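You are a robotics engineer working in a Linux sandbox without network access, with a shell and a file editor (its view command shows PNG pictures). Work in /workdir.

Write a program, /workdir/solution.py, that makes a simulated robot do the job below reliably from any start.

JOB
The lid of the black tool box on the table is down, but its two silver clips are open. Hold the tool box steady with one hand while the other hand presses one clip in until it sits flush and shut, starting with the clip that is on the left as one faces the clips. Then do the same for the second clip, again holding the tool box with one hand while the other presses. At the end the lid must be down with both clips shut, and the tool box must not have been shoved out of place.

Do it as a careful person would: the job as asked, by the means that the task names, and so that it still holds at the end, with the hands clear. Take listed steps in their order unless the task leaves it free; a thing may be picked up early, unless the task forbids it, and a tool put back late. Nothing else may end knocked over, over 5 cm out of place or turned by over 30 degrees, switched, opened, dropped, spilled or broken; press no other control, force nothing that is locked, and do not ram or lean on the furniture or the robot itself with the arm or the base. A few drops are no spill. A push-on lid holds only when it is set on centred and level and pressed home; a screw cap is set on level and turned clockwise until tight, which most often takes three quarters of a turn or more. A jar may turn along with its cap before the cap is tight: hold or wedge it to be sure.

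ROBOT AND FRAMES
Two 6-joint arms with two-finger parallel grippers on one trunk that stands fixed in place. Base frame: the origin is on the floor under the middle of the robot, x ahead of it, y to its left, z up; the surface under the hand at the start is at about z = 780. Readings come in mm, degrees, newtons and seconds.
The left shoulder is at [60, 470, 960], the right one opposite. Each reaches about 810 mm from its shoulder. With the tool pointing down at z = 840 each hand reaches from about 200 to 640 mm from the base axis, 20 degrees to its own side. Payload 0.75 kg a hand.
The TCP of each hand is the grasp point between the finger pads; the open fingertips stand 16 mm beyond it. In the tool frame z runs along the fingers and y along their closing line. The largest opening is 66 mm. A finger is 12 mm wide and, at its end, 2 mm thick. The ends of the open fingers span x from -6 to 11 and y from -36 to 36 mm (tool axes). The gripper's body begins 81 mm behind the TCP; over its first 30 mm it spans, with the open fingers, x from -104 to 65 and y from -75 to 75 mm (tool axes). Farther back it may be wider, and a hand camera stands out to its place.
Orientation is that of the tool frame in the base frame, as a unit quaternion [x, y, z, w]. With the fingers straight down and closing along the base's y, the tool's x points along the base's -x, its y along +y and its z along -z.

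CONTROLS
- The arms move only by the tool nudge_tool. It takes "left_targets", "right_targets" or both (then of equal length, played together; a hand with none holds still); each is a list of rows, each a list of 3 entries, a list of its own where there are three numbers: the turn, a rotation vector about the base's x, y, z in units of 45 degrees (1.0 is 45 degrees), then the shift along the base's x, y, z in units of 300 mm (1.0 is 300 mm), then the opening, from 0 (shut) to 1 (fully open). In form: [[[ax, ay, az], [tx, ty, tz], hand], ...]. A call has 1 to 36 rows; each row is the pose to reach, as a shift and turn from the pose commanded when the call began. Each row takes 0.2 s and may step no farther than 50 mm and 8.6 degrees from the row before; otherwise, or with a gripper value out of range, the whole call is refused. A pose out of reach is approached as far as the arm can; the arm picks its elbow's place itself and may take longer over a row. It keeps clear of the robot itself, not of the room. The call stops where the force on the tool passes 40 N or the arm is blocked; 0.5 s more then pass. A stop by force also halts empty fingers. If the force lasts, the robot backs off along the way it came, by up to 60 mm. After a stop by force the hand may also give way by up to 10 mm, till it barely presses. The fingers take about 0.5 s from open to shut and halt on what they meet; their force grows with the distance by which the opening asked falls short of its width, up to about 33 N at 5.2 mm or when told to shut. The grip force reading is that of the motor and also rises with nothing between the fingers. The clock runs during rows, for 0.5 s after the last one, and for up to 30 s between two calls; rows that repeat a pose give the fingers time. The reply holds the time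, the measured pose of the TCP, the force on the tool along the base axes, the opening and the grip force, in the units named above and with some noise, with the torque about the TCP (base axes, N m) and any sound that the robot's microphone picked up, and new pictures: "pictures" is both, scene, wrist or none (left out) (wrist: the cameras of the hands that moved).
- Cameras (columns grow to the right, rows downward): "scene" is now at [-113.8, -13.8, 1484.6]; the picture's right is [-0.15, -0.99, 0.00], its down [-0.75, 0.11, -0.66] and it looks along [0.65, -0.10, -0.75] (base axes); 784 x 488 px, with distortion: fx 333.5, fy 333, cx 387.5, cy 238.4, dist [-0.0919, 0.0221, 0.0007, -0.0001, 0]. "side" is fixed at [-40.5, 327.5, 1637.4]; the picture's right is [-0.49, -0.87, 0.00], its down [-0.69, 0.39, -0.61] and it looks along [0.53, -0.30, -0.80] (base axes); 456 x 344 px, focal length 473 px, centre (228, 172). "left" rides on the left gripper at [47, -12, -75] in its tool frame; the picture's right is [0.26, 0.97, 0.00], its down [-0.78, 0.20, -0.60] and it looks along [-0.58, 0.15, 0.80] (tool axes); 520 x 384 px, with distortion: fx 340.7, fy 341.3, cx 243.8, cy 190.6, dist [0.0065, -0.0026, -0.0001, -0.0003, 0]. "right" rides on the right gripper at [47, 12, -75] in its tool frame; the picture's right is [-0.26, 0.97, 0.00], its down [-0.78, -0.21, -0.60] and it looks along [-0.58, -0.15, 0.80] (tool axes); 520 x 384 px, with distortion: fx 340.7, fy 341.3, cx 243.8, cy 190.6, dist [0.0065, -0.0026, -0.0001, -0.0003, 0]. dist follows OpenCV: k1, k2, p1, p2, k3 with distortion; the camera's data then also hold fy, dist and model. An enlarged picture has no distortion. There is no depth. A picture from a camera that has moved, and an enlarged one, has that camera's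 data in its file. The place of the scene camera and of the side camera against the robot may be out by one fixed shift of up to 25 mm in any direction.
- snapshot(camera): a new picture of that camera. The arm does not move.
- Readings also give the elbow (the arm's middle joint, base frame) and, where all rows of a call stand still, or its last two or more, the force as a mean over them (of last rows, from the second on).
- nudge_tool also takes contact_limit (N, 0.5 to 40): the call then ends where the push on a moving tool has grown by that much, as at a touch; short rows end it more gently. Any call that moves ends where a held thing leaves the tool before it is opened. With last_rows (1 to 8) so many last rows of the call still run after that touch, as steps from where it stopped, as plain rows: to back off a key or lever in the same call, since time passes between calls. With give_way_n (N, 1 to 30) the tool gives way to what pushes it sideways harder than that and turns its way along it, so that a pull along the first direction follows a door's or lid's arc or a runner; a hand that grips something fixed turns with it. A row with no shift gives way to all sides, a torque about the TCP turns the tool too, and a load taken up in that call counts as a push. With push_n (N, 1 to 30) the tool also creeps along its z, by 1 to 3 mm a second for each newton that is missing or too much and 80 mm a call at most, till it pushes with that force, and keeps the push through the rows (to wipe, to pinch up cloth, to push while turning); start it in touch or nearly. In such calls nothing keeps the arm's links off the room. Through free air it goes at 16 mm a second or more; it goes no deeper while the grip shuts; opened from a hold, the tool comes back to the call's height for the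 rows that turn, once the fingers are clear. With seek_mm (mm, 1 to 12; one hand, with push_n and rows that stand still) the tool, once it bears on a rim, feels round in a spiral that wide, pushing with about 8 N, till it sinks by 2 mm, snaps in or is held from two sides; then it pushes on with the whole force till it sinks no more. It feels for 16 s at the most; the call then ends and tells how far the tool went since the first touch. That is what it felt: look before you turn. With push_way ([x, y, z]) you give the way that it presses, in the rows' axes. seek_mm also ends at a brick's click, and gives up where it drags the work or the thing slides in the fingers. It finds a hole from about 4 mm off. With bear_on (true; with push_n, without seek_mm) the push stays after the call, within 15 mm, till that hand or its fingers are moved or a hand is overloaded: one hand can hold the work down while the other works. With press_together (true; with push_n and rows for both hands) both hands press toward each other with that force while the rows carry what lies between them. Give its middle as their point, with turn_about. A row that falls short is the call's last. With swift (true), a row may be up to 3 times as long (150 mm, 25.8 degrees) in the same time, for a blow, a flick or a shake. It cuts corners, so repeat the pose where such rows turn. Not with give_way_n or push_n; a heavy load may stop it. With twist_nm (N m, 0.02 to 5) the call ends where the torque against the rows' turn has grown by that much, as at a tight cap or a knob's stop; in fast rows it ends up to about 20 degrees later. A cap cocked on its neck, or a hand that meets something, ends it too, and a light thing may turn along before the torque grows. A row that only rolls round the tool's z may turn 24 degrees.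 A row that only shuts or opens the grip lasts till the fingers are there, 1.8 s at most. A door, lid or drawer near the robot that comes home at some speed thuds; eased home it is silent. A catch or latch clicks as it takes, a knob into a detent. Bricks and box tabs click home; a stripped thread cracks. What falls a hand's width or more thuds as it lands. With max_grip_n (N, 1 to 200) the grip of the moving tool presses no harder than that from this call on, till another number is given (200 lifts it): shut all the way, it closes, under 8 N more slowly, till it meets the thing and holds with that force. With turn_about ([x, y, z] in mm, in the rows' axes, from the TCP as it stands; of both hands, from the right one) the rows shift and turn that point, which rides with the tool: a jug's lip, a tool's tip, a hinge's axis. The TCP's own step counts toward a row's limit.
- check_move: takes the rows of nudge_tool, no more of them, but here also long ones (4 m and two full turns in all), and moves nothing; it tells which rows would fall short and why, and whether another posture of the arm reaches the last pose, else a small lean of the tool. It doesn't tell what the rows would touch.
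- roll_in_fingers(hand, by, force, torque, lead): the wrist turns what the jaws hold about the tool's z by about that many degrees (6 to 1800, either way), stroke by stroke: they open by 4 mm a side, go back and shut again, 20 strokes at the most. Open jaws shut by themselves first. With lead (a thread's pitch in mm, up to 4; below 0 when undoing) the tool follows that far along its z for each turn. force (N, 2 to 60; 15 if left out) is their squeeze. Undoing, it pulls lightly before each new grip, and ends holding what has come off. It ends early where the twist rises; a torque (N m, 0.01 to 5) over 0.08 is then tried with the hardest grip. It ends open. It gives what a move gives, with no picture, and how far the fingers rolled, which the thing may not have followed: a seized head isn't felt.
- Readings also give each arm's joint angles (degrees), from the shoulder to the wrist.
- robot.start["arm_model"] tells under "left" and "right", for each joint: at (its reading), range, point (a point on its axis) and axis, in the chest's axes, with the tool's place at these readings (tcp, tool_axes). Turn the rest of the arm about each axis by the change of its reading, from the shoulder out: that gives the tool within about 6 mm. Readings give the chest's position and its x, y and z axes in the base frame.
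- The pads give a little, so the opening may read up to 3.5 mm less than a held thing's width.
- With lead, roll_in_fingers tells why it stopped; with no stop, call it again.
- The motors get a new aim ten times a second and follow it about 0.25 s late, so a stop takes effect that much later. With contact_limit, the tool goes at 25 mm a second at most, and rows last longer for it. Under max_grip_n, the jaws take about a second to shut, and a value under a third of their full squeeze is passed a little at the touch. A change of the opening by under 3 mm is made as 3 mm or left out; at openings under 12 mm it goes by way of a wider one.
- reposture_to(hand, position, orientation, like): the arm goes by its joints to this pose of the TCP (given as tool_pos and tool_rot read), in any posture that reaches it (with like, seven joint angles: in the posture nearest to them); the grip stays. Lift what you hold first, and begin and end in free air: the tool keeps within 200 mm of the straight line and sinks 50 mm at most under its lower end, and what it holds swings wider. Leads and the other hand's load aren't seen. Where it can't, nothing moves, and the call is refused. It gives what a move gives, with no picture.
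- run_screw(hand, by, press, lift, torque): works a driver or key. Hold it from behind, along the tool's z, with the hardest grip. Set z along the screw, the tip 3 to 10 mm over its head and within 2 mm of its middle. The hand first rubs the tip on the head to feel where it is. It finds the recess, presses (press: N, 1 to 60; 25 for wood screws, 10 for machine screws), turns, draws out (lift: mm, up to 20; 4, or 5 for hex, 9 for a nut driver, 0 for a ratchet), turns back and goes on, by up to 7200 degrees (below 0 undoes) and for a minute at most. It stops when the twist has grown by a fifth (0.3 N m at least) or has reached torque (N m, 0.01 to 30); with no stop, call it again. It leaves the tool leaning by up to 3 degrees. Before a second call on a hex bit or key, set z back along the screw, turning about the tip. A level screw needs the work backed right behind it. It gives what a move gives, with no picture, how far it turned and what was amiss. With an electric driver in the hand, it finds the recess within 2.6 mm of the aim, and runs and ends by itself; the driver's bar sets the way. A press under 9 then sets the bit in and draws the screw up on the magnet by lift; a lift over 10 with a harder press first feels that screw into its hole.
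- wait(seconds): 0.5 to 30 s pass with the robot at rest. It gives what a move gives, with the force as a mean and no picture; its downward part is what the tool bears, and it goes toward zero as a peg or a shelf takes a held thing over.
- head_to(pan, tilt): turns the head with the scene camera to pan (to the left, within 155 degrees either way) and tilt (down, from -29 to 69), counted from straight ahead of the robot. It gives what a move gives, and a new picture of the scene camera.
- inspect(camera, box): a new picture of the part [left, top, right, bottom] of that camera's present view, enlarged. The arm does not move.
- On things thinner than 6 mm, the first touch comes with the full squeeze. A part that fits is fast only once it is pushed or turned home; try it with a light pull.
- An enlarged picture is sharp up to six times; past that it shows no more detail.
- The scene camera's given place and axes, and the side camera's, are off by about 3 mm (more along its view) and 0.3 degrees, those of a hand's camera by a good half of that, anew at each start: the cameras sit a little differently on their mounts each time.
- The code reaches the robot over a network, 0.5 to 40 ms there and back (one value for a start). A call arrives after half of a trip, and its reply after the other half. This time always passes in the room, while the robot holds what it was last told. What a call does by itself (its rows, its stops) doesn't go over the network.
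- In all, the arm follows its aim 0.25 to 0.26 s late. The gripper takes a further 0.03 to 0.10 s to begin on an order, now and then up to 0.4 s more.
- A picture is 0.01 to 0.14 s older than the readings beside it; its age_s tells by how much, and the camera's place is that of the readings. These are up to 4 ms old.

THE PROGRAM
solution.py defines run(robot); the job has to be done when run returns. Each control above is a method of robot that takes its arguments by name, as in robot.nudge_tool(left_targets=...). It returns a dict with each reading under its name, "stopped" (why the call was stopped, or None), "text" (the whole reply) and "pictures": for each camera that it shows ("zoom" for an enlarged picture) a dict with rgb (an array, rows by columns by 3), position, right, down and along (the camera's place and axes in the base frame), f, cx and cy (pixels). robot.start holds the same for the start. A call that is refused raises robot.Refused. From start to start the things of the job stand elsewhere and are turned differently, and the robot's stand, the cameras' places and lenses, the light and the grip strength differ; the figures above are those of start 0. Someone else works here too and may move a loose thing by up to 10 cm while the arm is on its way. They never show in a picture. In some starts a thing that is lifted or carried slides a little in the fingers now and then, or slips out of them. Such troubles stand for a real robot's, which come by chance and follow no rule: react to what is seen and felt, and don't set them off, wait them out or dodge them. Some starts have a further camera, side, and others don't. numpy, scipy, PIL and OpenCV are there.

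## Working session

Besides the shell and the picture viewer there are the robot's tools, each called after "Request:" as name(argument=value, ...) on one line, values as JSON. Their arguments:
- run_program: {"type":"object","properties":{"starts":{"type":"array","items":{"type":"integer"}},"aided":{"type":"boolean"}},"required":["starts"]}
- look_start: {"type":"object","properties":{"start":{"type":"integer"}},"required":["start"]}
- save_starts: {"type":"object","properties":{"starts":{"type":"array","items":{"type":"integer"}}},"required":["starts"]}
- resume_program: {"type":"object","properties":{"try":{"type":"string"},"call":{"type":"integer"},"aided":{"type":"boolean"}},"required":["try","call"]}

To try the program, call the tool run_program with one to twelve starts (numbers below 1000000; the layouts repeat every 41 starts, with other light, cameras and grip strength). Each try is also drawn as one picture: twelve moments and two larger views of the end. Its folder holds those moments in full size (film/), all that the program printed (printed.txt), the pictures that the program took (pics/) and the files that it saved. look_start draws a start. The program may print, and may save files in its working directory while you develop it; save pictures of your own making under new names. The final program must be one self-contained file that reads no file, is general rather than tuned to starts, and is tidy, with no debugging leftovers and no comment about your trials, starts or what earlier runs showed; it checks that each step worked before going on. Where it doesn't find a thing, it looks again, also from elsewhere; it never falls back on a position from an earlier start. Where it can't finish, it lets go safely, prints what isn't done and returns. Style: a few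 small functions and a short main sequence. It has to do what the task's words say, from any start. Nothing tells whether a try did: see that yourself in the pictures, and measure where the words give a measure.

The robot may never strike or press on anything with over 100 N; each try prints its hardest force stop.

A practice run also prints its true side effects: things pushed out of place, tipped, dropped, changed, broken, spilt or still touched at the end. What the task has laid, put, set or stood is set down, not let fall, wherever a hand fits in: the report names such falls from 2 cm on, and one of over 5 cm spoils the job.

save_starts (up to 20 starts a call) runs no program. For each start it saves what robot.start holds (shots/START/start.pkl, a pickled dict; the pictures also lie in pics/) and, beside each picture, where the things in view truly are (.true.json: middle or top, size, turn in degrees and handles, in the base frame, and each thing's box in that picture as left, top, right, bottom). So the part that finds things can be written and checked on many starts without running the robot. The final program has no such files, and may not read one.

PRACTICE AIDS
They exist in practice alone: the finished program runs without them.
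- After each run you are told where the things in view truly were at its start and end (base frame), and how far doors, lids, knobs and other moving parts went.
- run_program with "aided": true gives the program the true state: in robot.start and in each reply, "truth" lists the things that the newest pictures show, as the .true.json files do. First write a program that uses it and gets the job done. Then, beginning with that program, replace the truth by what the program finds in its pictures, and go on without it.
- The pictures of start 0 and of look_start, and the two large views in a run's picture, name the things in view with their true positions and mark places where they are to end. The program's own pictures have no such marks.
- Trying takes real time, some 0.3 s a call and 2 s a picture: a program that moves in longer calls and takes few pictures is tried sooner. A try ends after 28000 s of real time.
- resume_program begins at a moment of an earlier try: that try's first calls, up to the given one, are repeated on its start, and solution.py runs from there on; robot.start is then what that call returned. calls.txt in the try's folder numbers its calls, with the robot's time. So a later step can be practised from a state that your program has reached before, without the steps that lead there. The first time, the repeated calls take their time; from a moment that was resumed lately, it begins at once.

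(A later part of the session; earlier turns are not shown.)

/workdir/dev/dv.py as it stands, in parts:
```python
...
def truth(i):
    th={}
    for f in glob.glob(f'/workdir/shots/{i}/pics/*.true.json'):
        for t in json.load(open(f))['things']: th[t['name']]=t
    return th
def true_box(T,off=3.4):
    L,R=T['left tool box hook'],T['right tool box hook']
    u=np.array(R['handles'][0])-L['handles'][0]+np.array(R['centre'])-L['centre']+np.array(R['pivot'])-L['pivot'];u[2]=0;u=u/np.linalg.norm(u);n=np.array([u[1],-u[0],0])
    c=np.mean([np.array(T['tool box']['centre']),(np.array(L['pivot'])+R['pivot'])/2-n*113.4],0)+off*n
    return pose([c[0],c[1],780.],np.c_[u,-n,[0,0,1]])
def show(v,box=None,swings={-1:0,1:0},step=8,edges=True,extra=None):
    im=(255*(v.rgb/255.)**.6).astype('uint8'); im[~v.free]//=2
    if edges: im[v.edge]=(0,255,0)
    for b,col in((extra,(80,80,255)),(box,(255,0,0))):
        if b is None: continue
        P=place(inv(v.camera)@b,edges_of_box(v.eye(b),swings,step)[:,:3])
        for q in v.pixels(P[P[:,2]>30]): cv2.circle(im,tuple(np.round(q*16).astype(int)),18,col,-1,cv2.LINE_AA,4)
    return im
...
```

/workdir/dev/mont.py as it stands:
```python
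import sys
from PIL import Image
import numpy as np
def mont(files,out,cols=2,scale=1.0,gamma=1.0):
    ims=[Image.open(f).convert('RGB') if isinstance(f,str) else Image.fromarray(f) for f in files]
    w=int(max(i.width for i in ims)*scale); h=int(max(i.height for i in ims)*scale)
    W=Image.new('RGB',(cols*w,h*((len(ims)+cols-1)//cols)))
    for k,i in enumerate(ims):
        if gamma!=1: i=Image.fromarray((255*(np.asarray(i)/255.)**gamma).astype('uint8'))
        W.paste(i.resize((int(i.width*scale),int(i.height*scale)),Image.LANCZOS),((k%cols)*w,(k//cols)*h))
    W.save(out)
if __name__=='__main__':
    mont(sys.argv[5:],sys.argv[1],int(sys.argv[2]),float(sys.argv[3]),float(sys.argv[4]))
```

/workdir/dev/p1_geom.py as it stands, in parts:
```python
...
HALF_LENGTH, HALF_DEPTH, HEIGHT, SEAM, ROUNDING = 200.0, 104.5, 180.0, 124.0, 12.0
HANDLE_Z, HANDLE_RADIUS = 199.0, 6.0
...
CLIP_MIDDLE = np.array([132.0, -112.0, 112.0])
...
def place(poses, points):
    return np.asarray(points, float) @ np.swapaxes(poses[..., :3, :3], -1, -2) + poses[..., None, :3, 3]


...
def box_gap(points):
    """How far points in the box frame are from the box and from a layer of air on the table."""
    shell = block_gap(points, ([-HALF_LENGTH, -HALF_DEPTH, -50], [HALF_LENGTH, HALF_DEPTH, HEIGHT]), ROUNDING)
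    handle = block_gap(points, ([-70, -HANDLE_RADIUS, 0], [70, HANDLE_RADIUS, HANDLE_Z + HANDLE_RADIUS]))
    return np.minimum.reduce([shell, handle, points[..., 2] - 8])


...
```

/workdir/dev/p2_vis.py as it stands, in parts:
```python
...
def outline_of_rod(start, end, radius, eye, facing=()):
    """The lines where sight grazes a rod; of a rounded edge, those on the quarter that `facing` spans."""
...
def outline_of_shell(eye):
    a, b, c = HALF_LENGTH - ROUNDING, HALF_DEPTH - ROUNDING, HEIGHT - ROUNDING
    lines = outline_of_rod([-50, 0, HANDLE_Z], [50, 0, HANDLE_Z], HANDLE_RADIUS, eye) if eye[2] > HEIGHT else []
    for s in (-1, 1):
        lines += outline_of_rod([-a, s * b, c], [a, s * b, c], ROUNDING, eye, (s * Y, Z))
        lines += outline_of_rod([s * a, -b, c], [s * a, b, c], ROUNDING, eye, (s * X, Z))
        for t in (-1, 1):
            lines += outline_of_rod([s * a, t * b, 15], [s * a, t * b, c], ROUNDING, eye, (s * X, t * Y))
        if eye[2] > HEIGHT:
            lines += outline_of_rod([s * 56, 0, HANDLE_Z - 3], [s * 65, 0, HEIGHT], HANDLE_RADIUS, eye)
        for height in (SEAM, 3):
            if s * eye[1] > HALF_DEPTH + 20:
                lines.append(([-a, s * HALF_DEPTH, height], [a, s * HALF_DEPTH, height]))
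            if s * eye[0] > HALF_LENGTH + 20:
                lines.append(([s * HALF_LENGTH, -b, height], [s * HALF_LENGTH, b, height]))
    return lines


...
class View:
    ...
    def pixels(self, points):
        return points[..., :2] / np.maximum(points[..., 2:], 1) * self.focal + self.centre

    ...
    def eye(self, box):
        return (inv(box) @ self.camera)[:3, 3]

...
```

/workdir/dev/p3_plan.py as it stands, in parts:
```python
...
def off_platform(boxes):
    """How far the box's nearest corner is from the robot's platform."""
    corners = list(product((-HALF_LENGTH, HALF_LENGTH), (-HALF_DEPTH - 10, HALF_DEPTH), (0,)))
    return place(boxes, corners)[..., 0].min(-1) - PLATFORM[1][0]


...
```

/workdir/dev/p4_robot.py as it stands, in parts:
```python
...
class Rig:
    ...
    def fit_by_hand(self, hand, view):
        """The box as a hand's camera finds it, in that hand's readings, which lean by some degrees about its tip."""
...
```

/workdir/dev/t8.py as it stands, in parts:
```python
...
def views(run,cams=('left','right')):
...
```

```bash
cd /workdir/dev; cat p4_robot.py p5_job.py
```

```text
# ---------------------------------------------------------------- moving and looking

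class Rig:
    """The robot, and what is known so far of the box."""

    def __init__(self, robot):
        self.robot, self.reading = robot, robot.start
        self.opening = {hand: JAW for hand in SHOULDER}
        self.swings = {side: OPEN for side in SIDES.values()}
        self.scene_shift = np.zeros(3)
        self.box = self.home = None

    def call(self, control, **arguments):
        try:
            reply = getattr(self.robot, control)(**arguments)
        except self.robot.Refused as refusal:
            raise Trouble(f"{control} was refused: {refusal}") from refusal
        self.reading = reply if "left_tool_pos" in reply else self.reading
        return reply

    def tip(self, hand):
        axes = Rotation.from_quat(self.reading[f"{hand}_tool_rot"]).as_matrix()
        return pose(self.reading[f"{hand}_tool_pos"], axes) @ pose(TIP_BEYOND_TCP * Z)

    def follow(self, hand, tips, **options):
        """Takes a hand along poses, the first of which is where it is."""
        tcps = tips @ pose(-TIP_BEYOND_TCP * Z)
        for first in range(0, len(tcps) - 1, 24):
            shifts, turns = change(tcps[first], tcps[first + 1:first + 25])
            rows = [[(degrees / 45).tolist(), (shift / 300).tolist(), self.opening[hand] / JAW]
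                    for shift, degrees in zip(shifts, turns)]
            stopped = self.call("nudge_tool", **{f"{hand}_targets": rows}, **options)["stopped"]
            if stopped or norm(change(self.tip(hand), tips[first + len(rows)])[0]) > 60:
                raise Trouble(f"the {hand} hand was held up ({stopped})")

    def stay(self, hand, rows, **options):
        self.follow(hand, np.tile(self.tip(hand), (rows + 1, 1, 1)), **options)

    def set_opening(self, hand, opening):
        if opening != self.opening[hand]:
            self.opening[hand] = opening
            self.stay(hand, 3)

    def settle(self, hand, goal, within, step=12, tries=8):
        """Goes straight to a pose, making up for what the soft joints leave over."""
        for _ in range(tries):
            shift, degrees = change(self.tip(hand), goal)
            if norm(shift) < within and norm(degrees) < 2:
                return
            self.follow(hand, line(self.tip(hand), goal, step))
        if norm(change(self.tip(hand), goal)[0]) > within + 8:
            raise Trouble(f"the {hand} hand does not get to its place")

    def travel(self, hand, goal, opening):
        self.set_opening(hand, opening)
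        if norm(change(self.tip(hand), goal)[0]) > 25:
            other = arm_points(OTHER[hand], self.tip(OTHER[hand]), self.opening[OTHER[hand]])
            self.follow(hand, plan_route(hand, self.tip(hand), goal, opening, self.box, other))
        self.settle(hand, goal, 8)

    def park(self, hand):
        if self.box is not None:
            return self.travel(hand, PARK[hand], self.opening[hand])
        shift = change(self.tip(hand), PARK[hand])[0]
        self.settle(hand, moved(self.tip(hand), shift * (0.2, 0.2, 0.45)), 10, 24)
        self.settle(hand, PARK[hand], 10, 24)

    def view(self, camera, window=None):
        """A new picture, or an enlarged part of one, with the arms masked out."""
        if window:
            picture = self.call("inspect", camera=camera, box=window)["pictures"]["zoom"]
        else:
            picture = self.call("snapshot", camera=camera)["pictures"][camera]
        arms = {hand: arm_parts(hand, self.tip(hand), self.opening[hand]) for hand in SHOULDER}
        if camera == "scene":
            return View({**picture, "position": picture["position"] + self.scene_shift}, arms["left"] + arms["right"])
        return View(picture, arms[camera][:2] + arms[OTHER[camera]])

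    def locate(self):
        """Looks where the box is now."""
        view = self.view("scene")
        box, _, share = view.fit(self.box, upright_spread(45, 9, 1), {}, 8, 5000)
        if share < GOOD_FIT:
            box, _, share = search_table(view)
            box = box if box[:3, 0] @ self.box[:3, 0] > 0 else moved(box, degrees=180 * Z)
        if share < GOOD_FIT:
            raise Trouble("the box is not in sight")
        self.box = level(box)

    def disturbed(self):
        """Whether someone else has moved the box since the last look; if so, it now belongs where they put it."""
        before = self.box
        self.locate()
        if near(before, self.box, 12, 4):
            return False
        self.home = self.box @ inv(before) @ self.home
        return True

    def fit_by_hand(self, hand, view):
        """The box as a hand's camera finds it, in that hand's readings, which lean by some degrees about its tip."""
        spread = np.diag([12, 12, 10, 3.5, 3.5, 3.5])
        spread[:3, 3:] = np.radians(3.5) * np.cross(np.eye(3), self.box[:3, 3] - self.tip(hand)[:3, 3]).T
        seen, _, share = view.fit(self.box, spread, self.swings, 4, 5000)
        if share < GOOD_FIT:
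            raise Trouble(f"the {hand} camera does not find the box")
        return seen

    def aim(self, hand, seen, tips):
        """What a hand that has just seen the box must read to have these poses in the box frame."""
        tip = self.tip(hand)
        true = self.box @ inv(seen) @ tip
        return moved(self.box, tip[:3, 3] - true[:3, 3]) @ tips @ pose(axes=true[:3, :3].T @ tip[:3, :3])

# ---------------------------------------------------------------- the job

def find_box(rig):
    """Finds the box and its front with the scene camera, turning the head if need be."""
    for pan, tilt in ((0, 48), (20, 45), (-20, 45), (0, 58)):
        rig.call("head_to", pan=pan, tilt=tilt)
        view = rig.view("scene")
        box, _, share = search_table(view)
        if share > GOOD_FIT:
            rig.scene_shift[2] += TABLE_Z - box[2, 3]
            rig.box = rig.home = level(face_the_right_way(rig.view("scene", view.window(box)), level(box), rig.swings))
            return rig.locate()
    raise Trouble("the box is not in sight")


def align_scene_camera(rig):
    """Has a hand look down on the box to learn how far off the scene camera's stated place is."""
    holds = [(cost + RANDOM.uniform(0, 10), hand, tip) for hand in SHOULDER for tip, cost in zip(*plan_holds(hand, rig.box))]
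    if not holds:
        raise Trouble("the box is out of reach")
    _, hand, hold = min(holds, key=lambda hold: hold[0])
    rig.travel(hand, moved(hold, HOVER * Z), JAW)
    if rig.disturbed():
        raise Trouble("the box has been moved")
    error = (rig.aim(hand, rig.fit_by_hand(hand, rig.view(hand)), np.eye(4)) - rig.box)[:3, 3] * (1, 1, 0)
    rig.scene_shift += error
    rig.box, rig.home = moved(rig.box, error), moved(rig.home, error)
    rig.park(hand)


def take_handle(rig, hand, grip):
    view, cost = plan_view(hand, rig.box, HANDLE_Z * Z, Z, rig.box @ grip)
    if not np.isfinite(cost):
        raise Trouble("the handle can't be seen from close by")
    rig.travel(hand, view, JAW)
    if rig.disturbed():
        raise Trouble("the box has been moved")
    goal = rig.aim(hand, rig.fit_by_hand(hand, rig.view(hand)), grip)
    rig.set_opening(hand, GRIP_OPENING)
    rig.settle(hand, goal @ pose(-35 * Z), 3)
    rig.settle(hand, moved(goal, 5 * Z), 3)
    rig.stay(hand, 6, push_n=3, push_way=DOWN)
    rig.set_opening(hand, 0)
    if not 6 < rig.reading[f"{hand}_grip_width"] < 20:
        raise Trouble("the fingers missed the handle")


def drag(rig, hand, goal):
    """Takes the hand that has the handle across to a pose, bearing down lightly so that the lid stays shut."""
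    for _ in range(4):
        tip = rig.tip(hand)
        goal = moved(goal, (tip - goal)[2, 3] * Z)
        if near(tip, goal, 2.5, 3):
            return
        rig.follow(hand, line(tip, goal, 7), push_n=3, push_way=DOWN)


def slide_box(rig, goal):
    """Slides the box to a goal by its handle. It turns only while it slides, so it is worked to and fro."""
    plan = plan_grip(rig.box, goal)
    if not plan:
        raise Trouble("the handle is out of reach")
    hand, grip = plan
    take_handle(rig, hand, grip)
    rig.locate()
    held = inv(rig.box) @ rig.tip(hand)
    for _ in range(24):
        if near(rig.box, goal, 4, 1.5):
            break
        shift, degrees = change(rig.box, goal)
        if norm(shift) < 10 and abs(degrees[2]) > 1.5:
            swing = np.clip(abs(degrees[2]) / TURN_PER_MM / 2, 10, 28)
            asides = moved(goal, np.outer((-swing, swing), rig.box[:3, 1]))
            cost = (norm(change(asides, rig.home)[0], axis=1) + 5 * np.maximum(15 - off_platform(asides), 0)
                    + 3 * np.maximum(inverse(hand, asides @ held)[1] - REACH + 15, 0))
            shift = change(rig.box, asides[cost.argmin()])[0]
        shift *= min(1, 45 / norm(shift))
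        gain = min(abs(degrees[2]), TURN_PER_MM * norm(shift))
        twist = np.sign(degrees[2]) * min(TWIST, 5 + 3 * abs(degrees[2]))
        start = rig.box @ held
        start[:3, 3] = rig.tip(hand)[:3, 3]
        drag(rig, hand, moved(start, degrees=twist * Z))
        drag(rig, hand, moved(start, shift, (twist + 0.6 * gain * np.sign(degrees[2])) * Z))
        rig.locate()
    drag(rig, hand, pose(rig.tip(hand)[:3, 3], (rig.box @ held)[:3, :3]))
    withdraw(rig)
    rig.locate()


def hold_box(rig, hand, hold):
    """Bears down on the lid with the shut fingers and stays there."""
    rig.settle(hand, moved(rig.box @ hold, 18 * Z), 4)
    rig.stay(hand, 12, push_n=HOLD_FORCE, push_way=DOWN, bear_on=True)
    if not rig.reading.get(f"{hand}_still pressing with") or not near(rig.tip(hand), rig.box @ hold, 25, 10):
        raise Trouble("the holding hand is not on the lid")


def check_clip(rig, hand, side):
    """Reads a hook's swing with a hand's camera; gives the box as that hand sees it."""
    view = rig.view(hand)
    for _ in range(2):
        seen = rig.fit_by_hand(hand, view)
        rig.swings[side], share = read_swing(view, seen, side)
    if share < CLIP_FIT:
        rig.swings[side] = OPEN
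        raise Trouble("the clip is not in sight")
    return seen


def press(rig, plan, side, seen, force):
    """Comes in under the hook's tab, carries the hook up and over, presses it home and goes back to look."""
    hand, front = plan.presser, -rig.box[:3, 1]
    swings = np.linspace(min(rig.swings[side], SHUT - 15), SHUT - 6, 9)
    outside, *path = rig.aim(hand, seen, stroke(plan.entry[:3, :3], side, swings))
    lookout = rig.tip(hand)
    rig.set_opening(hand, 0)
    rig.settle(hand, moved(outside, 8 * Z + 8 * front), 5)
    for tip in (outside, moved(outside, -12 * front), *path):
        rig.settle(hand, tip, 2.8, tries=6)
    rig.stay(hand, 10, push_n=force, push_way=(-side * rig.box[:3, 0]).tolist())
    rig.swings[side] = SHUT
    rig.settle(hand, moved(rig.tip(hand), 8 * side * rig.box[:3, 0] + 8 * front), 4)
    rig.settle(hand, moved(rig.tip(hand), 20 * front), 5)
    rig.settle(hand, lookout, 6)
    rig.set_opening(hand, JAW)


def shut_clip(rig, side):
    rig.disturbed()
    plan = plan_clip(rig.box, side)
    if not plan:
        slide_box(rig, plan_swivel(rig.box, rig.home, side))
        plan = plan_clip(rig.box, side)
    if not plan:
        raise Trouble("the clip is out of reach")
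    holder = OTHER[plan.presser]
    rig.travel(holder, moved(rig.box @ plan.hold, HOVER * Z), 0)
    if rig.disturbed():
        raise Trouble("the box has been moved")
    hold_box(rig, holder, plan.hold)
    rig.travel(plan.presser, rig.box @ plan.view, JAW)
    if rig.disturbed():
        raise Trouble("the box has been moved")
    seen = check_clip(rig, plan.presser, side)
    for force in PRESS_FORCES:
        press(rig, plan, side, seen, force)
        seen = check_clip(rig, plan.presser, side)
        if rig.swings[side] > SHUT - 3.5:
            withdraw(rig)
            return rig.locate()
    raise Trouble("the clip does not go home")


def put_box_back(rig):
    if rig.home is not None:
        rig.disturbed()
        if not near(rig.box, rig.home, 8, 3):
            slide_box(rig, rig.home)
        if not near(rig.box, rig.home, 8, 3):
            raise Trouble("the box is not back in its place")


def withdraw(rig):
    """Lets go, backs each hand off along its fingers if it is near the box, and parks both."""
    for hand in sorted(SHOULDER, key=lambda hand: rig.tip(hand)[2, 3]):
        if rig.opening[hand] == 0 and rig.reading[f"{hand}_grip_width"] > 5:
            rig.set_opening(hand, GRIP_OPENING)
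        if rig.box is not None and room(hand, rig.tip(hand), rig.opening[hand], rig.box) < 15:
            with suppress(Trouble):
                rig.settle(hand, rig.tip(hand) @ pose(-40 * Z), 10, tries=2)
        rig.park(hand)


def persist(rig, what, step, *arguments):
    """Tries a step till it has worked, with the hands clear between tries."""
    for _ in range(5):
        try:
            step(rig, *arguments)
            return True
        except Trouble as trouble:
            print(f"{what}: {trouble}")
        with suppress(Trouble):
            withdraw(rig)
    return False


def run(robot):
    rig = Rig(robot)
    steps = [("parking the arms", withdraw), ("finding the box", find_box), ("looking at the box", align_scene_camera)]
    steps += [(f"shutting the {name} clip", shut_clip, side) for name, side in SIDES.items()]
    left_over = [step[0] for step in dropwhile(lambda step: persist(rig, *step), steps)]
    if not persist(rig, "putting the box back", put_box_back):
        left_over.append("putting the box back")
    print("Not done: " + ", ".join(left_over) if left_over else "Both clips are shut and the box is in its place.")
```

```bash
cd /workdir/dev; cat z_log.py dv.py mk.sh t3.py t9.py t8.py t10.py; ls ../runs
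```

```text
# ---- dev logging (not part of the final program)
import pickle, time, sys
np.set_printoptions(precision=1,suppress=True,linewidth=170)
_LOG=[]; _T={}
def _tell(r):
    for t in r.get('truth',[]):
        if 'tool box' in t['name']: _T[t['name'][:1]+t['name'][-1:]]=t.get('now') if 'now' in t else (*t['centre'][:2],t['yaw'])
    return list(_T.values())
def _b(b): return None if b is None else np.r_[b[:2,3],np.degrees(np.arctan2(b[1,0],b[0,0]))]
_call=Rig.call
def _c(self,c,**a):
    r=_call(self,c,**a); _tell(r)
    if c in('snapshot','inspect') or c=='nudge_tool': _LOG.append((c,a,dict(r),dict(self.opening),dict(self.swings),self.box,self.scene_shift.copy(),dict(self.reading,pictures=None)))
    self.n=getattr(self,'n',0)+1
    if r.get('stopped'): print('  STOP',self.n,r['stopped'][:120])
    return r
Rig.call=_c
_fit=View.fit; _S=[0]
def _f(self,*a,**k):
    r=_fit(self,*a,**k); _S[0]=r[2]; return r
View.fit=_f
def _wrap(owner,name,say):
    f=getattr(owner,name)
    def g(*a,**k):
        r=f(*a,**k); print(name[:6],say(r,*a)); return r
    setattr(owner,name,g)
class _G:
    def __getattr__(s,k): return globals()[k]
    def __setattr__(s,k,v): globals()[k]=v
_wrap(Rig,'locate',lambda r,rig:f'#{rig.n} {_b(rig.box)} {_S[0]:.2f} {_tell({})}')
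_wrap(Rig,'fit_by_hand',lambda r,rig,h,v:f'#{rig.n} {h} {_S[0]:.2f} {change(rig.box,rig.aim(h,r,np.eye(4)))[0]} {change(rig.box,r)[1]}')
_wrap(_G(),'read_swing',lambda r,*a:f'{r[0]} {r[1]:.2f} {_tell({})}')
_wrap(_G(),'plan_swivel',lambda r,b,h,s:f'{_b(r)} {_b(r)-_b(h)}')
_wrap(_G(),'hold_box',lambda r,rig,h,p:f'{h} {p[:2,3]} {change(rig.box@p,rig.tip(h))[0]}')
_wrap(_G(),'take_handle',lambda r,rig,h,p:f'{h} {p[:3,2]*10} {change(rig.box@p,rig.tip(h))[0]} {rig.reading[h+"_grip_width"]}')
_wrap(_G(),'press',lambda r,rig,p,*a:f'{p.presser} c{p.cost:.0f} z{p.entry[:3,2]*10} x{p.entry[:3,0]*10} r{inverse(p.presser,rig.box@p.entry)[1]:.0f}')
_run=run
def run(robot):
    try: _run(robot)
    finally:
        pickle.dump(_LOG,open('log.pkl','wb'))
        open('full.txt','w').write('')
        print('\n'+' '*0)
import pickle,json,glob,time,sys
exec(''.join(open(f'/workdir/dev/{f}').read() for f in sorted(__import__('os').listdir('/workdir/dev')) if f[0]=='p' and f[1].isdigit() and f.endswith('.py')))
from mont import mont
np.set_printoptions(precision=1,suppress=True,linewidth=170)
def truth(i):
    th={}
    for f in glob.glob(f'/workdir/shots/{i}/pics/*.true.json'):
        for t in json.load(open(f))['things']: th[t['name']]=t
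    return th
def true_box(T,off=3.4):
    L,R=T['left tool box hook'],T['right tool box hook']
    u=np.array(R['handles'][0])-L['handles'][0]+np.array(R['centre'])-L['centre']+np.array(R['pivot'])-L['pivot'];u[2]=0;u=u/np.linalg.norm(u);n=np.array([u[1],-u[0],0])
    c=np.mean([np.array(T['tool box']['centre']),(np.array(L['pivot'])+R['pivot'])/2-n*113.4],0)+off*n
    return pose([c[0],c[1],780.],np.c_[u,-n,[0,0,1]])
def show(v,box=None,swings={-1:0,1:0},step=8,edges=True,extra=None):
    im=(255*(v.rgb/255.)**.6).astype('uint8'); im[~v.free]//=2
    if edges: im[v.edge]=(0,255,0)
    for b,col in((extra,(80,80,255)),(box,(255,0,0))):
        if b is None: continue
        P=place(inv(v.camera)@b,edges_of_box(v.eye(b),swings,step)[:,:3])
        for q in v.pixels(P[P[:,2]>30]): cv2.circle(im,tuple(np.round(q*16).astype(int)),18,col,-1,cv2.LINE_AA,4)
    return im
def tip_of(r,h):
    return pose(r[h+'_tool_pos'],Rotation.from_quat(r[h+'_tool_rot']).as_matrix())@pose(16*Z)
#!/bin/sh
cd /workdir/dev; cat p[0-9]*.py "$@" > ../solution.py
from dv import *
print(len(stroke_options(1)[0]),len(np.concatenate(hand_parts(0))))
for i in range(31):
    B=true_box(truth(i)); s=f'{i:2d} '; t=time.time()
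    for sg in(-1,1):
        p=plan_clip(B,sg)
        if p is None: s+=' | None'+' '*70; continue
        q,r=inverse(p.presser,B@p.entry)
        s+=f' | {p.presser[0]} c{p.cost:3.0f} z{np.round(p.entry[:3,2],2)} r{r:3.0f} z0{p.entry[2,3]:3.0f} v{norm(change(p.entry,p.view)[1]):3.0f} h{p.hold[:2,3].round()} {np.degrees(np.arccos(-p.hold[2,2])):2.0f}'
    print(s,round(time.time()-t,1))
from dv import *
for i,sg in ((3,-1),(8,1),(9,-1),(10,1),(11,1),(14,1),(23,-1),(26,1),(27,1),(30,-1)):
    B=true_box(truth(i)); t=time.time()
    try:
        g=plan_swivel(B,B,sg); d,w=change(B,g); a=plan_grip(B,g); b=plan_grip(g,B)
        print(i,d,w[2].round(),off_platform(B).round(),off_platform(g).round(),a[0],a[1][:3,2]*10,b[0],b[1][:3,2]*10,plan_view(a[0],B,HANDLE_Z*Z,Z,B@a[1])[1].round(),plan_view(b[0],g,HANDLE_Z*Z,Z,g@b[1])[1].round(),'other clip',bool(plan_clip(g,-sg)),round(time.time()-t),flush=True)
    except Trouble as e: print(i,e)
from dv import *
def views(run,cams=('left','right')):
    LOG=pickle.load(open(glob.glob(f'/workdir/runs/{run}*')[0]+'/log.pkl','rb'))
    for k,(c,a,r,op,sw,box,shift,reading) in enumerate(LOG):
        if c=='snapshot' and a['camera'] in cams:
            class Fake:
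                class Refused(Exception): pass
                start=reading
            h=a['camera']; f=Fake(); f.snapshot=lambda **k:r; rig=Rig(f); rig.box=box; rig.opening=op; rig.swings=sw; rig.scene_shift=shift
            yield rig,h,rig.view(h),r
if __name__=='__main__':
    ims=[]
    for spec in sys.argv[1:]:
        run,*idx=spec.split(':')
        for k,(rig,h,v,r) in enumerate(views(run)):
            if idx and str(k) not in idx: continue
            try: seen=rig.fit_by_hand(h,v)
            except Trouble: seen=None
            ims.append(show(v,seen,rig.swings,5,edges=False,extra=rig.box))
    mont(ims,'../pics/m.png',3)
from dv import *
LOG=pickle.load(open(glob.glob(f'/workdir/runs/{sys.argv[1]}*')[0]+'/log.pkl','rb'))
held=None
for k,(c,a,r,op,sw,box,shift,reading) in enumerate(LOG):
    if c=='snapshot' and a['camera']=='scene':
        hs=[h for h in SHOULDER if op[h]==0 and reading[h+'_grip_width']>5]
        if not hs: held=None; continue
        h=hs[0]; nb=next(L[5] for L in LOG[k+1:]); rel=inv(nb)@tip_of(reading,h)
        if held is None: held=rel; print()
        d,w=change(held,rel); print(h,nb[:2,3],round(np.degrees(np.arctan2(nb[1,0],nb[0,0])),1),'slip',d,w,reading[h+'_grip_width'],reading[h+'_moment'][2])
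003_start19
004_start19
005_start0
005_start1
005_start10
005_start13
005_start19
005_start2
005_start26
005_start3
005_start4
005_start5
005_start6
005_start9
006_start19
007_start19
008_start19
009_start19
010_start19
011_start14
012_start19
013_start14
013_start6
```

```bash
cd /workdir/dev; python3 t10.py 013_start14; cat ../runs/013_start14/printed.txt | cut -c1-200; python3 - <<'E'
from dv import *
import collections
c=collections.Counter()
for i in range(31):
    T=truth(i); c.update(T.keys()); B=true_box(T)
    print(i,B[:2,3],round(np.degrees(np.arctan2(B[1,0],B[0,0]))),T['tool box']['centre'][2],T['left tool box hook']['pivot'][2], off_platform(B).round())
print(c)
E
```

```text
left [465.5  30.3] 71.0 slip [0. 0. 0.] [0. 0. 0.] 10.8 -0.37
left [425.3  48.1] 82.0 slip [ 4.6 -0.3  2.6] [0.  0.1 9.7] 13.5 -0.59
left [458.6  46.8] 91.6 slip [ 4.  -0.9  3.5] [ 0.4  0.7 10. ] 13.8 -0.61
left [418.3  48. ] 103.4 slip [2.7 1.5 5. ] [ 0.9 -0.3  5.3] 10.9 -0.79
left [428.4  51. ] 100.6 slip [1.1 3.4 1.8] [ -0.2   0.  -13.5] 17.1 0.73
left [443.9  57.1] 96.2 slip [1.  1.8 1.6] [-0.5 -0.2 -9.6] 14.0 0.86
left [428.8  53.4] 99.6 slip [0.2 2.5 4.6] [1.  0.2 8.3] 12.3 -0.92
left [437.2  51.9] 97.4 slip [-1.1  1.5  2.1] [-0.6  0.1 -8.9] 13.4 1.21
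left [427.8  53.1] 99.7 slip [-1.1  1.4  4.1] [ 0.5 -0.3  5.2] 10.8 -0.24
left [442.6  56.9] 93.5 slip [-2.2  0.5  1.6] [-0.3  0.  -5.2] 11.1 0.27
left [423.6  47.3] 98.9 slip [-1.7 -0.1  5.6] [-0.2  0.2 10.3] 13.9 -0.92
left [428.5  50.3] 97.7 slip [-2.8  1.4  2. ] [-0.2  0.1 -7.9] 12.9 1.1

left [430.4  52.6] 96.6 slip [0. 0. 0.] [0. 0. 0.] 10.1 -0.29

left [429.9  52.4] 96.5 slip [0. 0. 0.] [0. 0. 0.] 10.2 -0.33

left [430.5  52.5] 96.5 slip [0. 0. 0.] [0. 0. 0.] 10.1 -0.23

left [431.5  51.6] 96.6 slip [0. 0. 0.] [0. 0. 0.] 10.2 -0.34

right [432.2  51.9] 96.6 slip [0. 0. 0.] [0. 0. 0.] 10.9 0.39
right [454.1  37.2] 90.4 slip [-3.2 -3.5  0.3] [ -0.   -0.2 -13.2] 15.3 0.38
right [469.7  26.2] 86.6 slip [-2.6 -2.8  0.6] [ -0.3  -0.1 -12.6] 14.7 0.86
right [486.2  34.7] 82.2 slip [-1.8 -2.6  0.6] [  0.5  -0.3 -12.7] 15.0 0.72
right [455.7  34.4] 71.9 slip [-0.6  0.6  0.6] [ 0.6  0.1 -6.9] 11.7 0.83
right [457.   35.2] 71.5 slip [-0.2  0.6  0.4] [ 0.1 -0.1 -7.5] 12.1 0.61
right [465.5  29.8] 69.4 slip [-0.   0.9  0.2] [ 0.2 -0.2 -5.7] 11.2 0.77
locate #8 [480.4  29.5  70.9] 0.67 [(461.0, 31.0, 71.0), 90.0, 90.0, -0.0]
locate #10 [479.2  27.4  70.7] 0.68 [(461.0, 31.0, 71.0), 90.0, 90.0, -0.0]
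fit_by #11 right 0.65 [-17.4   3.   -3.2] [ 0.3 -2.2  0.3]
locate #14 [463.   32.4  70.9] 0.66 [(461.0, 31.0, 71.0), 90.0, 90.0, -0.0]
locate #18 [463.   32.2  70.9] 0.66 [(461.0, 31.0, 71.0), 90.0, 90.0, -0.0]
hold_b left [100.  52.] [ 0.2 -1.3  0.7]
locate #24 [463.1  32.2  70.9] 0.65 [(461.0, 31.0, 71.0), 90.0, 90.0, -0.0]
fit_by #25 right 0.45 [ 4.3 -4.   0.5] [ 0.1 -0.1 -1.1]
read_s 0.0 0.58 [(461.0, 31.0, 71.0), 90.0, 90.0, -0.0]
fit_by #25 right 0.45 [ 4.3 -3.9  0.5] [ 0.1 -0.1 -1.1]
read_s 0.0 0.58 [(461.0, 31.0, 71.0), 90.0, 90.0, -0.0]
press right c72 z[ 8.6  4.  -3.1] x[-2.8 -1.3 -9.5] r526
fit_by #57 right 0.37 [5.  2.2 3.3] [-0.4  0.2 -1.4]
read_s 87.0 0.42 [(461.0, 31.0, 71.0), 0.0, 90.0, -0.0]
fit_by #57 right 0.37 [5.5 3.5 3.5] [-0.5  0.2 -1.4]
read_s 87.0 0.42 [(461.0, 31.0, 71.0), 0.0, 90.0, -0.0]
locate #65 [463.8  32.3  71. ] 0.67 [(461.0, 31.0, 71.0), 0.1, 90.0, -0.0]
locate #66 [463.8  32.3  71. ] 0.67 [(461.0, 31.0, 71.0), 0.1, 90.0, -0.0]
plan_s [428.1  51.   97.9] [-34.6  20.   27. ]
locate #71 [463.7  32.1  71. ] 0.68 [(461.0, 31.0, 71.0), 0.1, 90.0, -0.0]
fit_by #72 left 0.74 [ 2.1 -0.3 -8.1] [ 0.8 -4.2 -1.6]
take_h left [-6.8 -1.  -7.2] [ 2.3 -2.3 -8.3] 10.8
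locate #78 [465.5  30.3  71. ] 0.70 [(463.0, 30.0, 71.0), 0.1, 90.0, -0.0]
locate #83 [425.3  48.1  82. ] 0.69 [(425.0, 50.0, 82.0), 0.1, 90.0, -0.0]
locate #89 [458.6  46.8  91.6] 0.68 [(458.0, 47.0, 92.0), 0.1, 90.0, -0.0]
locate #95 [418.3  48.  103.4] 0.68 [(418.0, 47.0, 103.0), 0.2, 90.0, -0.0]
locate #102 [428.4  51.  100.6] 0.69 [(428.0, 50.0, 101.0), 0.2, 90.0, -0.0]
locate #107 [443.9  57.1  96.2] 0.70 [(444.0, 57.0, 96.0), 0.2, 90.0, -0.0]
locate #113 [428.8  53.4  99.6] 0.69 [(427.0, 52.0, 100.0), 0.2, 90.0, -0.0]
locate #119 [437.2  51.9  97.4] 0.70 [(437.0, 52.0, 97.0), 0.2, 90.0, -0.0]
locate #127 [427.8  53.1  99.7] 0.69 [(427.0, 53.0, 100.0), 0.3, 90.0, -0.0]
locate #136 [442.6  56.9  93.5] 0.69 [(442.0, 57.0, 94.0), 0.3, 90.0, -0.0]
locate #145 [423.6  47.3  98.9] 0.68 [(423.0, 47.0, 99.0), 0.3, 90.0, -0.0]
locate #151 [428.5  50.3  97.7] 0.70 [(429.0, 50.0, 98.0), 0.3, 90.0, -0.0]
locate #163 [430.   52.8  96.6] 0.67 [(430.0, 53.0, 97.0), 0.4, 90.0, -0.0]
shutting the right clip: the clip is out of reach
locate #164 [430.   52.7  96.6] 0.67 [(430.0, 53.0, 97.0), 0.4, 90.0, -0.0]
plan_s [428.1  51.   97.9] [-34.6  20.   27. ]
locate #168 [429.9  53.1  96.6] 0.67 [(430.0, 53.0, 97.0), 0.4, 90.0, -0.0]
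fit_by #169 left 0.68 [0.4 0.6 0.6] [ 1.5 -3.3 -2.3]
take_h left [-6.8  0.  -7.3] [ 1.  -3.9 -2.8] 10.1
locate #177 [430.4  52.6  96.6] 0.69 [(430.0, 53.0, 97.0), 0.4, 90.0, -0.0]
locate #184 [430.1  52.5  96.6] 0.67 [(430.0, 53.0, 97.0), 0.4, 90.0, -0.0]
shutting the right clip: the clip is out of reach
locate #185 [430.1  52.6  96.6] 0.67 [(430.0, 53.0, 97.0), 0.4, 90.0, -0.0]
plan_s [428.1  51.   97.9] [-34.6  20.   27. ]
locate #189 [430.   52.6  96.5] 0.68 [(430.0, 53.0, 97.0), 0.4, 90.0, -0.0]
fit_by #190 left 0.67 [-0.9  2.7 -0.2] [ 1.6 -3.6 -2.3]
take_h left [-6.8  0.  -7.3] [ 0.1 -0.4 -2.6] 10.2
locate #197 [429.9  52.4  96.5] 0.69 [(430.0, 53.0, 97.0), 0.4, 90.0, -0.0]
locate #204 [429.6  51.6  96.5] 0.67 [(429.0, 53.0, 97.0), 0.4, 90.0, -0.0]
shutting the right clip: the clip is out of reach
locate #205 [429.6  51.7  96.5] 0.67 [(429.0, 53.0, 97.0), 0.4, 90.0, -0.0]
plan_s [428.1  51.   97.9] [-34.6  20.   27. ]
locate #209 [429.5  52.7  96.5] 0.68 [(429.0, 53.0, 97.0), 0.4, 90.0, -0.0]
fit_by #210 left 0.65 [1.1 1.6 0.6] [ 1.5 -3.  -2.1]
take_h left [-6.8  0.  -7.3] [ 1.5 -2.9 -2.9] 10.1
locate #219 [430.5  52.5  96.5] 0.68 [(430.0, 52.0, 97.0), 0.4, 90.0, -0.0]
locate #226 [430.2  52.2  96.5] 0.66 [(430.0, 52.0, 97.0), 0.4, 90.0, -0.0]
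shutting the right clip: the clip is out of reach
locate #227 [430.2  52.3  96.5] 0.67 [(430.0, 52.0, 97.0), 0.4, 90.0, -0.0]
plan_s [428.1  51.   97.9] [-34.6  20.   27. ]
locate #231 [430.3  52.4  96.5] 0.68 [(430.0, 52.0, 97.0), 0.4, 90.0, -0.0]
fit_by #232 left 0.64 [-0.3  1.3 -0.4] [ 1.  -3.9 -2.8]
take_h left [-6.8  0.  -7.3] [ 1.4 -3.4 -2.6] 10.2
locate #240 [431.5  51.6  96.6] 0.70 [(431.0, 52.0, 97.0), 0.4, 90.0, -0.0]
locate #247 [431.5  51.3  96.6] 0.68 [(431.0, 52.0, 97.0), 0.4, 90.0, -0.0]
shutting the right clip: the clip is out of reach
locate #248 [431.5  51.5  96.6] 0.68 [(431.0, 52.0, 97.0), 0.4, 90.0, -0.0]
locate #251 [431.4  51.5  96.6] 0.68 [(431.0, 52.0, 97.0), 0.4, 90.0, -0.0]
fit_by #252 right 0.61 [ 5.4 -2.2  2.6] [ 0.7 -0.6 -0.4]
take_h right [ 7.7 -0.9 -6.4] [5.4 0.6 4.5] 10.9
locate #259 [432.2  51.9  96.6] 0.68 [(432.0, 52.0, 97.0), 0.5, 90.0, -0.0]
locate #268 [454.1  37.2  90.4] 0.70 [(454.0, 37.0, 91.0), 0.5, 90.0, -0.0]
locate #273 [469.7  26.2  86.6] 0.69 [(469.0, 27.0, 87.0), 0.5, 90.0, -0.0]
locate #278 [486.2  34.7  82.2] 0.69 [(486.0, 36.0, 82.0), 0.5, 90.0, -0.0]
locate #283 [455.7  34.4  71.9] 0.69 [(455.0, 35.0, 72.0), 0.5, 90.0, -0.0]
locate #288 [457.   35.2  71.5] 0.70 [(456.0, 36.0, 72.0), 0.6, 90.0, -0.0]
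locate #293 [465.5  29.8  69.4] 0.67 [(465.0, 31.0, 70.0), 0.6, 90.0, -0.0]
locate #301 [466.2  31.   69.4] 0.67 [(464.0, 31.0, 70.0), 0.6, 90.0, -0.0]
Not done: shutting the right clip


0 [452.9  36.7] 170 842.0 878.0 48.0
1 [522.2  34.1] -55 842.0 878.0 124.0
2 [437.1 -27.7] 177 842.0 878.0 43.0
3 [456. -43.] 106 842.0 878.0 110.0
4 [533.   85.2] -115 842.0 878.0 155.0
5 [460.9 -69.2] -176 842.0 878.0 64.0
6 [441.   -2.3] 18 842.0 878.0 28.0
7 [489.1 -79.3] -14 842.0 878.0 77.0
8 [411.  152.1] 72 842.0 878.0 60.0
9 [ 496.2 -119.4] 114 842.0 878.0 130.0
10 [448.3 283.9] 25 842.0 878.0 33.0
11 [392.1   8.7] 69 842.0 878.0 34.0
12 [461.  -30.4] -137 842.0 878.0 46.0
13 [496.8 -86. ] -158 842.0 878.0 79.0
14 [464.2  30. ] 71 842.0 878.0 110.0
15 [636.8 -70. ] -90 842.0 878.0 332.0
16 [444.1  33.9] -31 842.0 878.0 24.0
17 [498.1 -90.9] -130 842.0 878.0 93.0
18 [609.3  30. ] -90 842.0 878.0 305.0
19 [504.8 -82. ] -90 842.0 878.0 200.0
20 [647.8  80. ] -90 842.0 878.0 343.0
21 [ 433.9 -101.9] -160 842.0 878.0 17.0
22 [451.9 -62. ] -101 842.0 878.0 112.0
23 [430.  -50.9] 144 842.0 878.0 17.0
24 [484.2   0.8] 1 842.0 878.0 93.0
25 [478.3 114.9] -13 842.0 878.0 67.0
26 [492.6 230. ] 26 842.0 878.0 77.0
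27 [417.   -5.9] 71 842.0 878.0 64.0
28 [553.9   2.9] -141 842.0 878.0 136.0
29 [453.9  15. ] -76 842.0 878.0 103.0
30 [457.  53.] 144 842.0 878.0 44.0
Counter({'tool box': 31, 'left tool box hook': 31, 'right tool box hook': 31, 'tool box lid': 31, 'swing handle': 1})
```

```bash
cd /workdir/dev; python3 - <<'E'
import re
s=open('p2_vis.py').read()
s=s.replace("outline_of_rod([-50, 0, HANDLE_Z], [50, 0, HANDLE_Z]","outline_of_rod([-56, 0, HANDLE_Z], [56, 0, HANDLE_Z]")
s=s.replace("outline_of_rod([s * 56, 0, HANDLE_Z - 3], [s * 65, 0, HEIGHT]","outline_of_rod([s * 60, 0, HANDLE_Z - 3], [s * 69, 0, HEIGHT]")
open('p2_vis.py','w').write(s)
s=open('p1_geom.py').read()
s=s.replace("([-70, -HANDLE_RADIUS, 0], [70, HANDLE_RADIUS","([-77, -HANDLE_RADIUS, 0], [77, HANDLE_RADIUS")
open('p1_geom.py','w').write(s)
E
python3 t8.py 013_start14:0:1:2:3 013_start6:0:1; python3 -c "
import json,glob
for f in glob.glob('/workdir/shots/*/pics/*.true.json'):
    for t in json.load(open(f))['things']:
        if 'swing' in t['name']: print(f,t)
"
```

```text
/workdir/shots/28/pics/000_side.true.json {'name': 'swing handle', 'centre': [646.0, -760.0, 1167.0], 'handles': [[642.0, -752.0, 1159.0]], 'moves': 'turns', 'axis': [0.58, 0.69, 0.44], 'pivot': [656.0, -785.0, 1193.0], 'now': 38.0, 'shut_open': [0.0, 50.0]}
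/workdir/shots/28/pics/000_scene.true.json {'name': 'swing handle', 'centre': [646.0, -760.0, 1167.0], 'handles': [[642.0, -752.0, 1159.0]], 'moves': 'turns', 'axis': [0.58, 0.69, 0.44], 'pivot': [656.0, -785.0, 1193.0], 'now': 38.0, 'shut_open': [0.0, 50.0], 'box': [689, 74, 725, 110]}
/workdir/shots/28/pics/000_right.true.json {'name': 'swing handle', 'centre': [646.0, -760.0, 1167.0], 'handles': [[642.0, -752.0, 1159.0]], 'moves': 'turns', 'axis': [0.58, 0.69, 0.44], 'pivot': [656.0, -785.0, 1193.0], 'now': 38.0, 'shut_open': [0.0, 50.0]}
/workdir/shots/28/pics/000_left.true.json {'name': 'swing handle', 'centre': [646.0, -760.0, 1167.0], 'handles': [[642.0, -752.0, 1159.0]], 'moves': 'turns', 'axis': [0.58, 0.69, 0.44], 'pivot': [656.0, -785.0, 1193.0], 'now': 38.0, 'shut_open': [0.0, 50.0]}
```

View /workdir/pics/m.png

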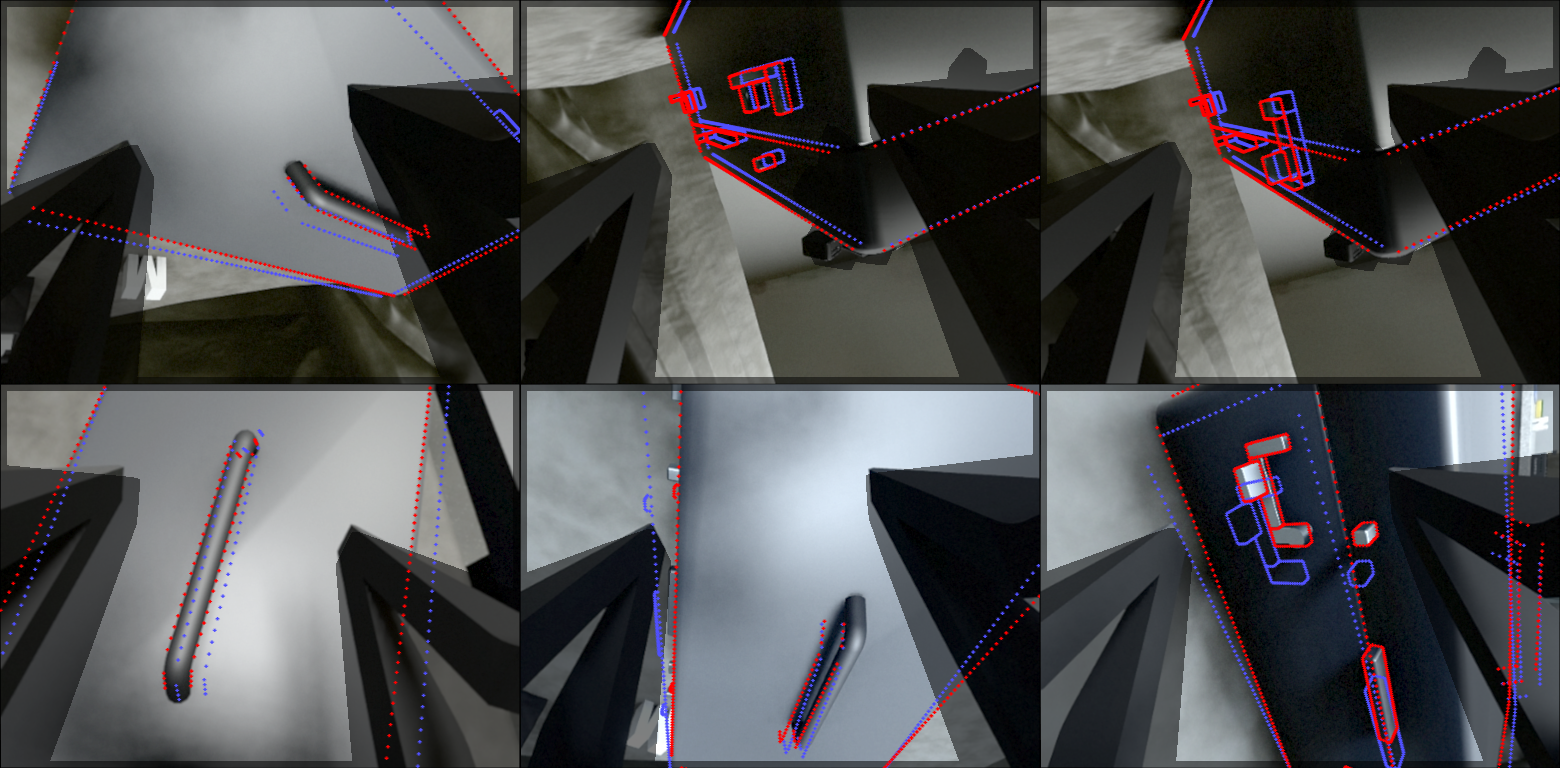

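```bash
cd /workdir/dev; cat > t12.py <<'E'
from t8 import *
ims=[]
for spec in sys.argv[1:]:
    run,*idx=spec.split(':')
    for k,(rig,h,v,r) in enumerate(views(run)):
        if str(k) not in idx: continue
        try: seen=rig.fit_by_hand(h,v)
        except Trouble: seen=rig.box
        side=-1 if v.eye(seen)[0]<0 else 1
        c=v.pixels(place(inv(v.camera)@seen,[CLIP_MIDDLE*(side,1,1)]))[0].astype(int)
        x0,y0=np.clip(c-(100,100),0,(320,184))
        raw=(255*(v.rgb/255.)**.45).astype('uint8')
        for im in (raw,show(v,None,rig.swings,3),show(v,seen,rig.swings,6,edges=False)):
            ims.append(cv2.resize(im[y0:y0+200,x0:x0+200],None,fx=2.5,fy=2.5,interpolation=cv2.INTER_CUBIC))
        print(k,v.eye(seen))
mont(ims,'../pics/m.png',3)
E
python3 t12.py 013_start14:1:2
```

```text
1 [-319.4 -179.6   84.9]
2 [-325.9 -181.7   79. ]
```

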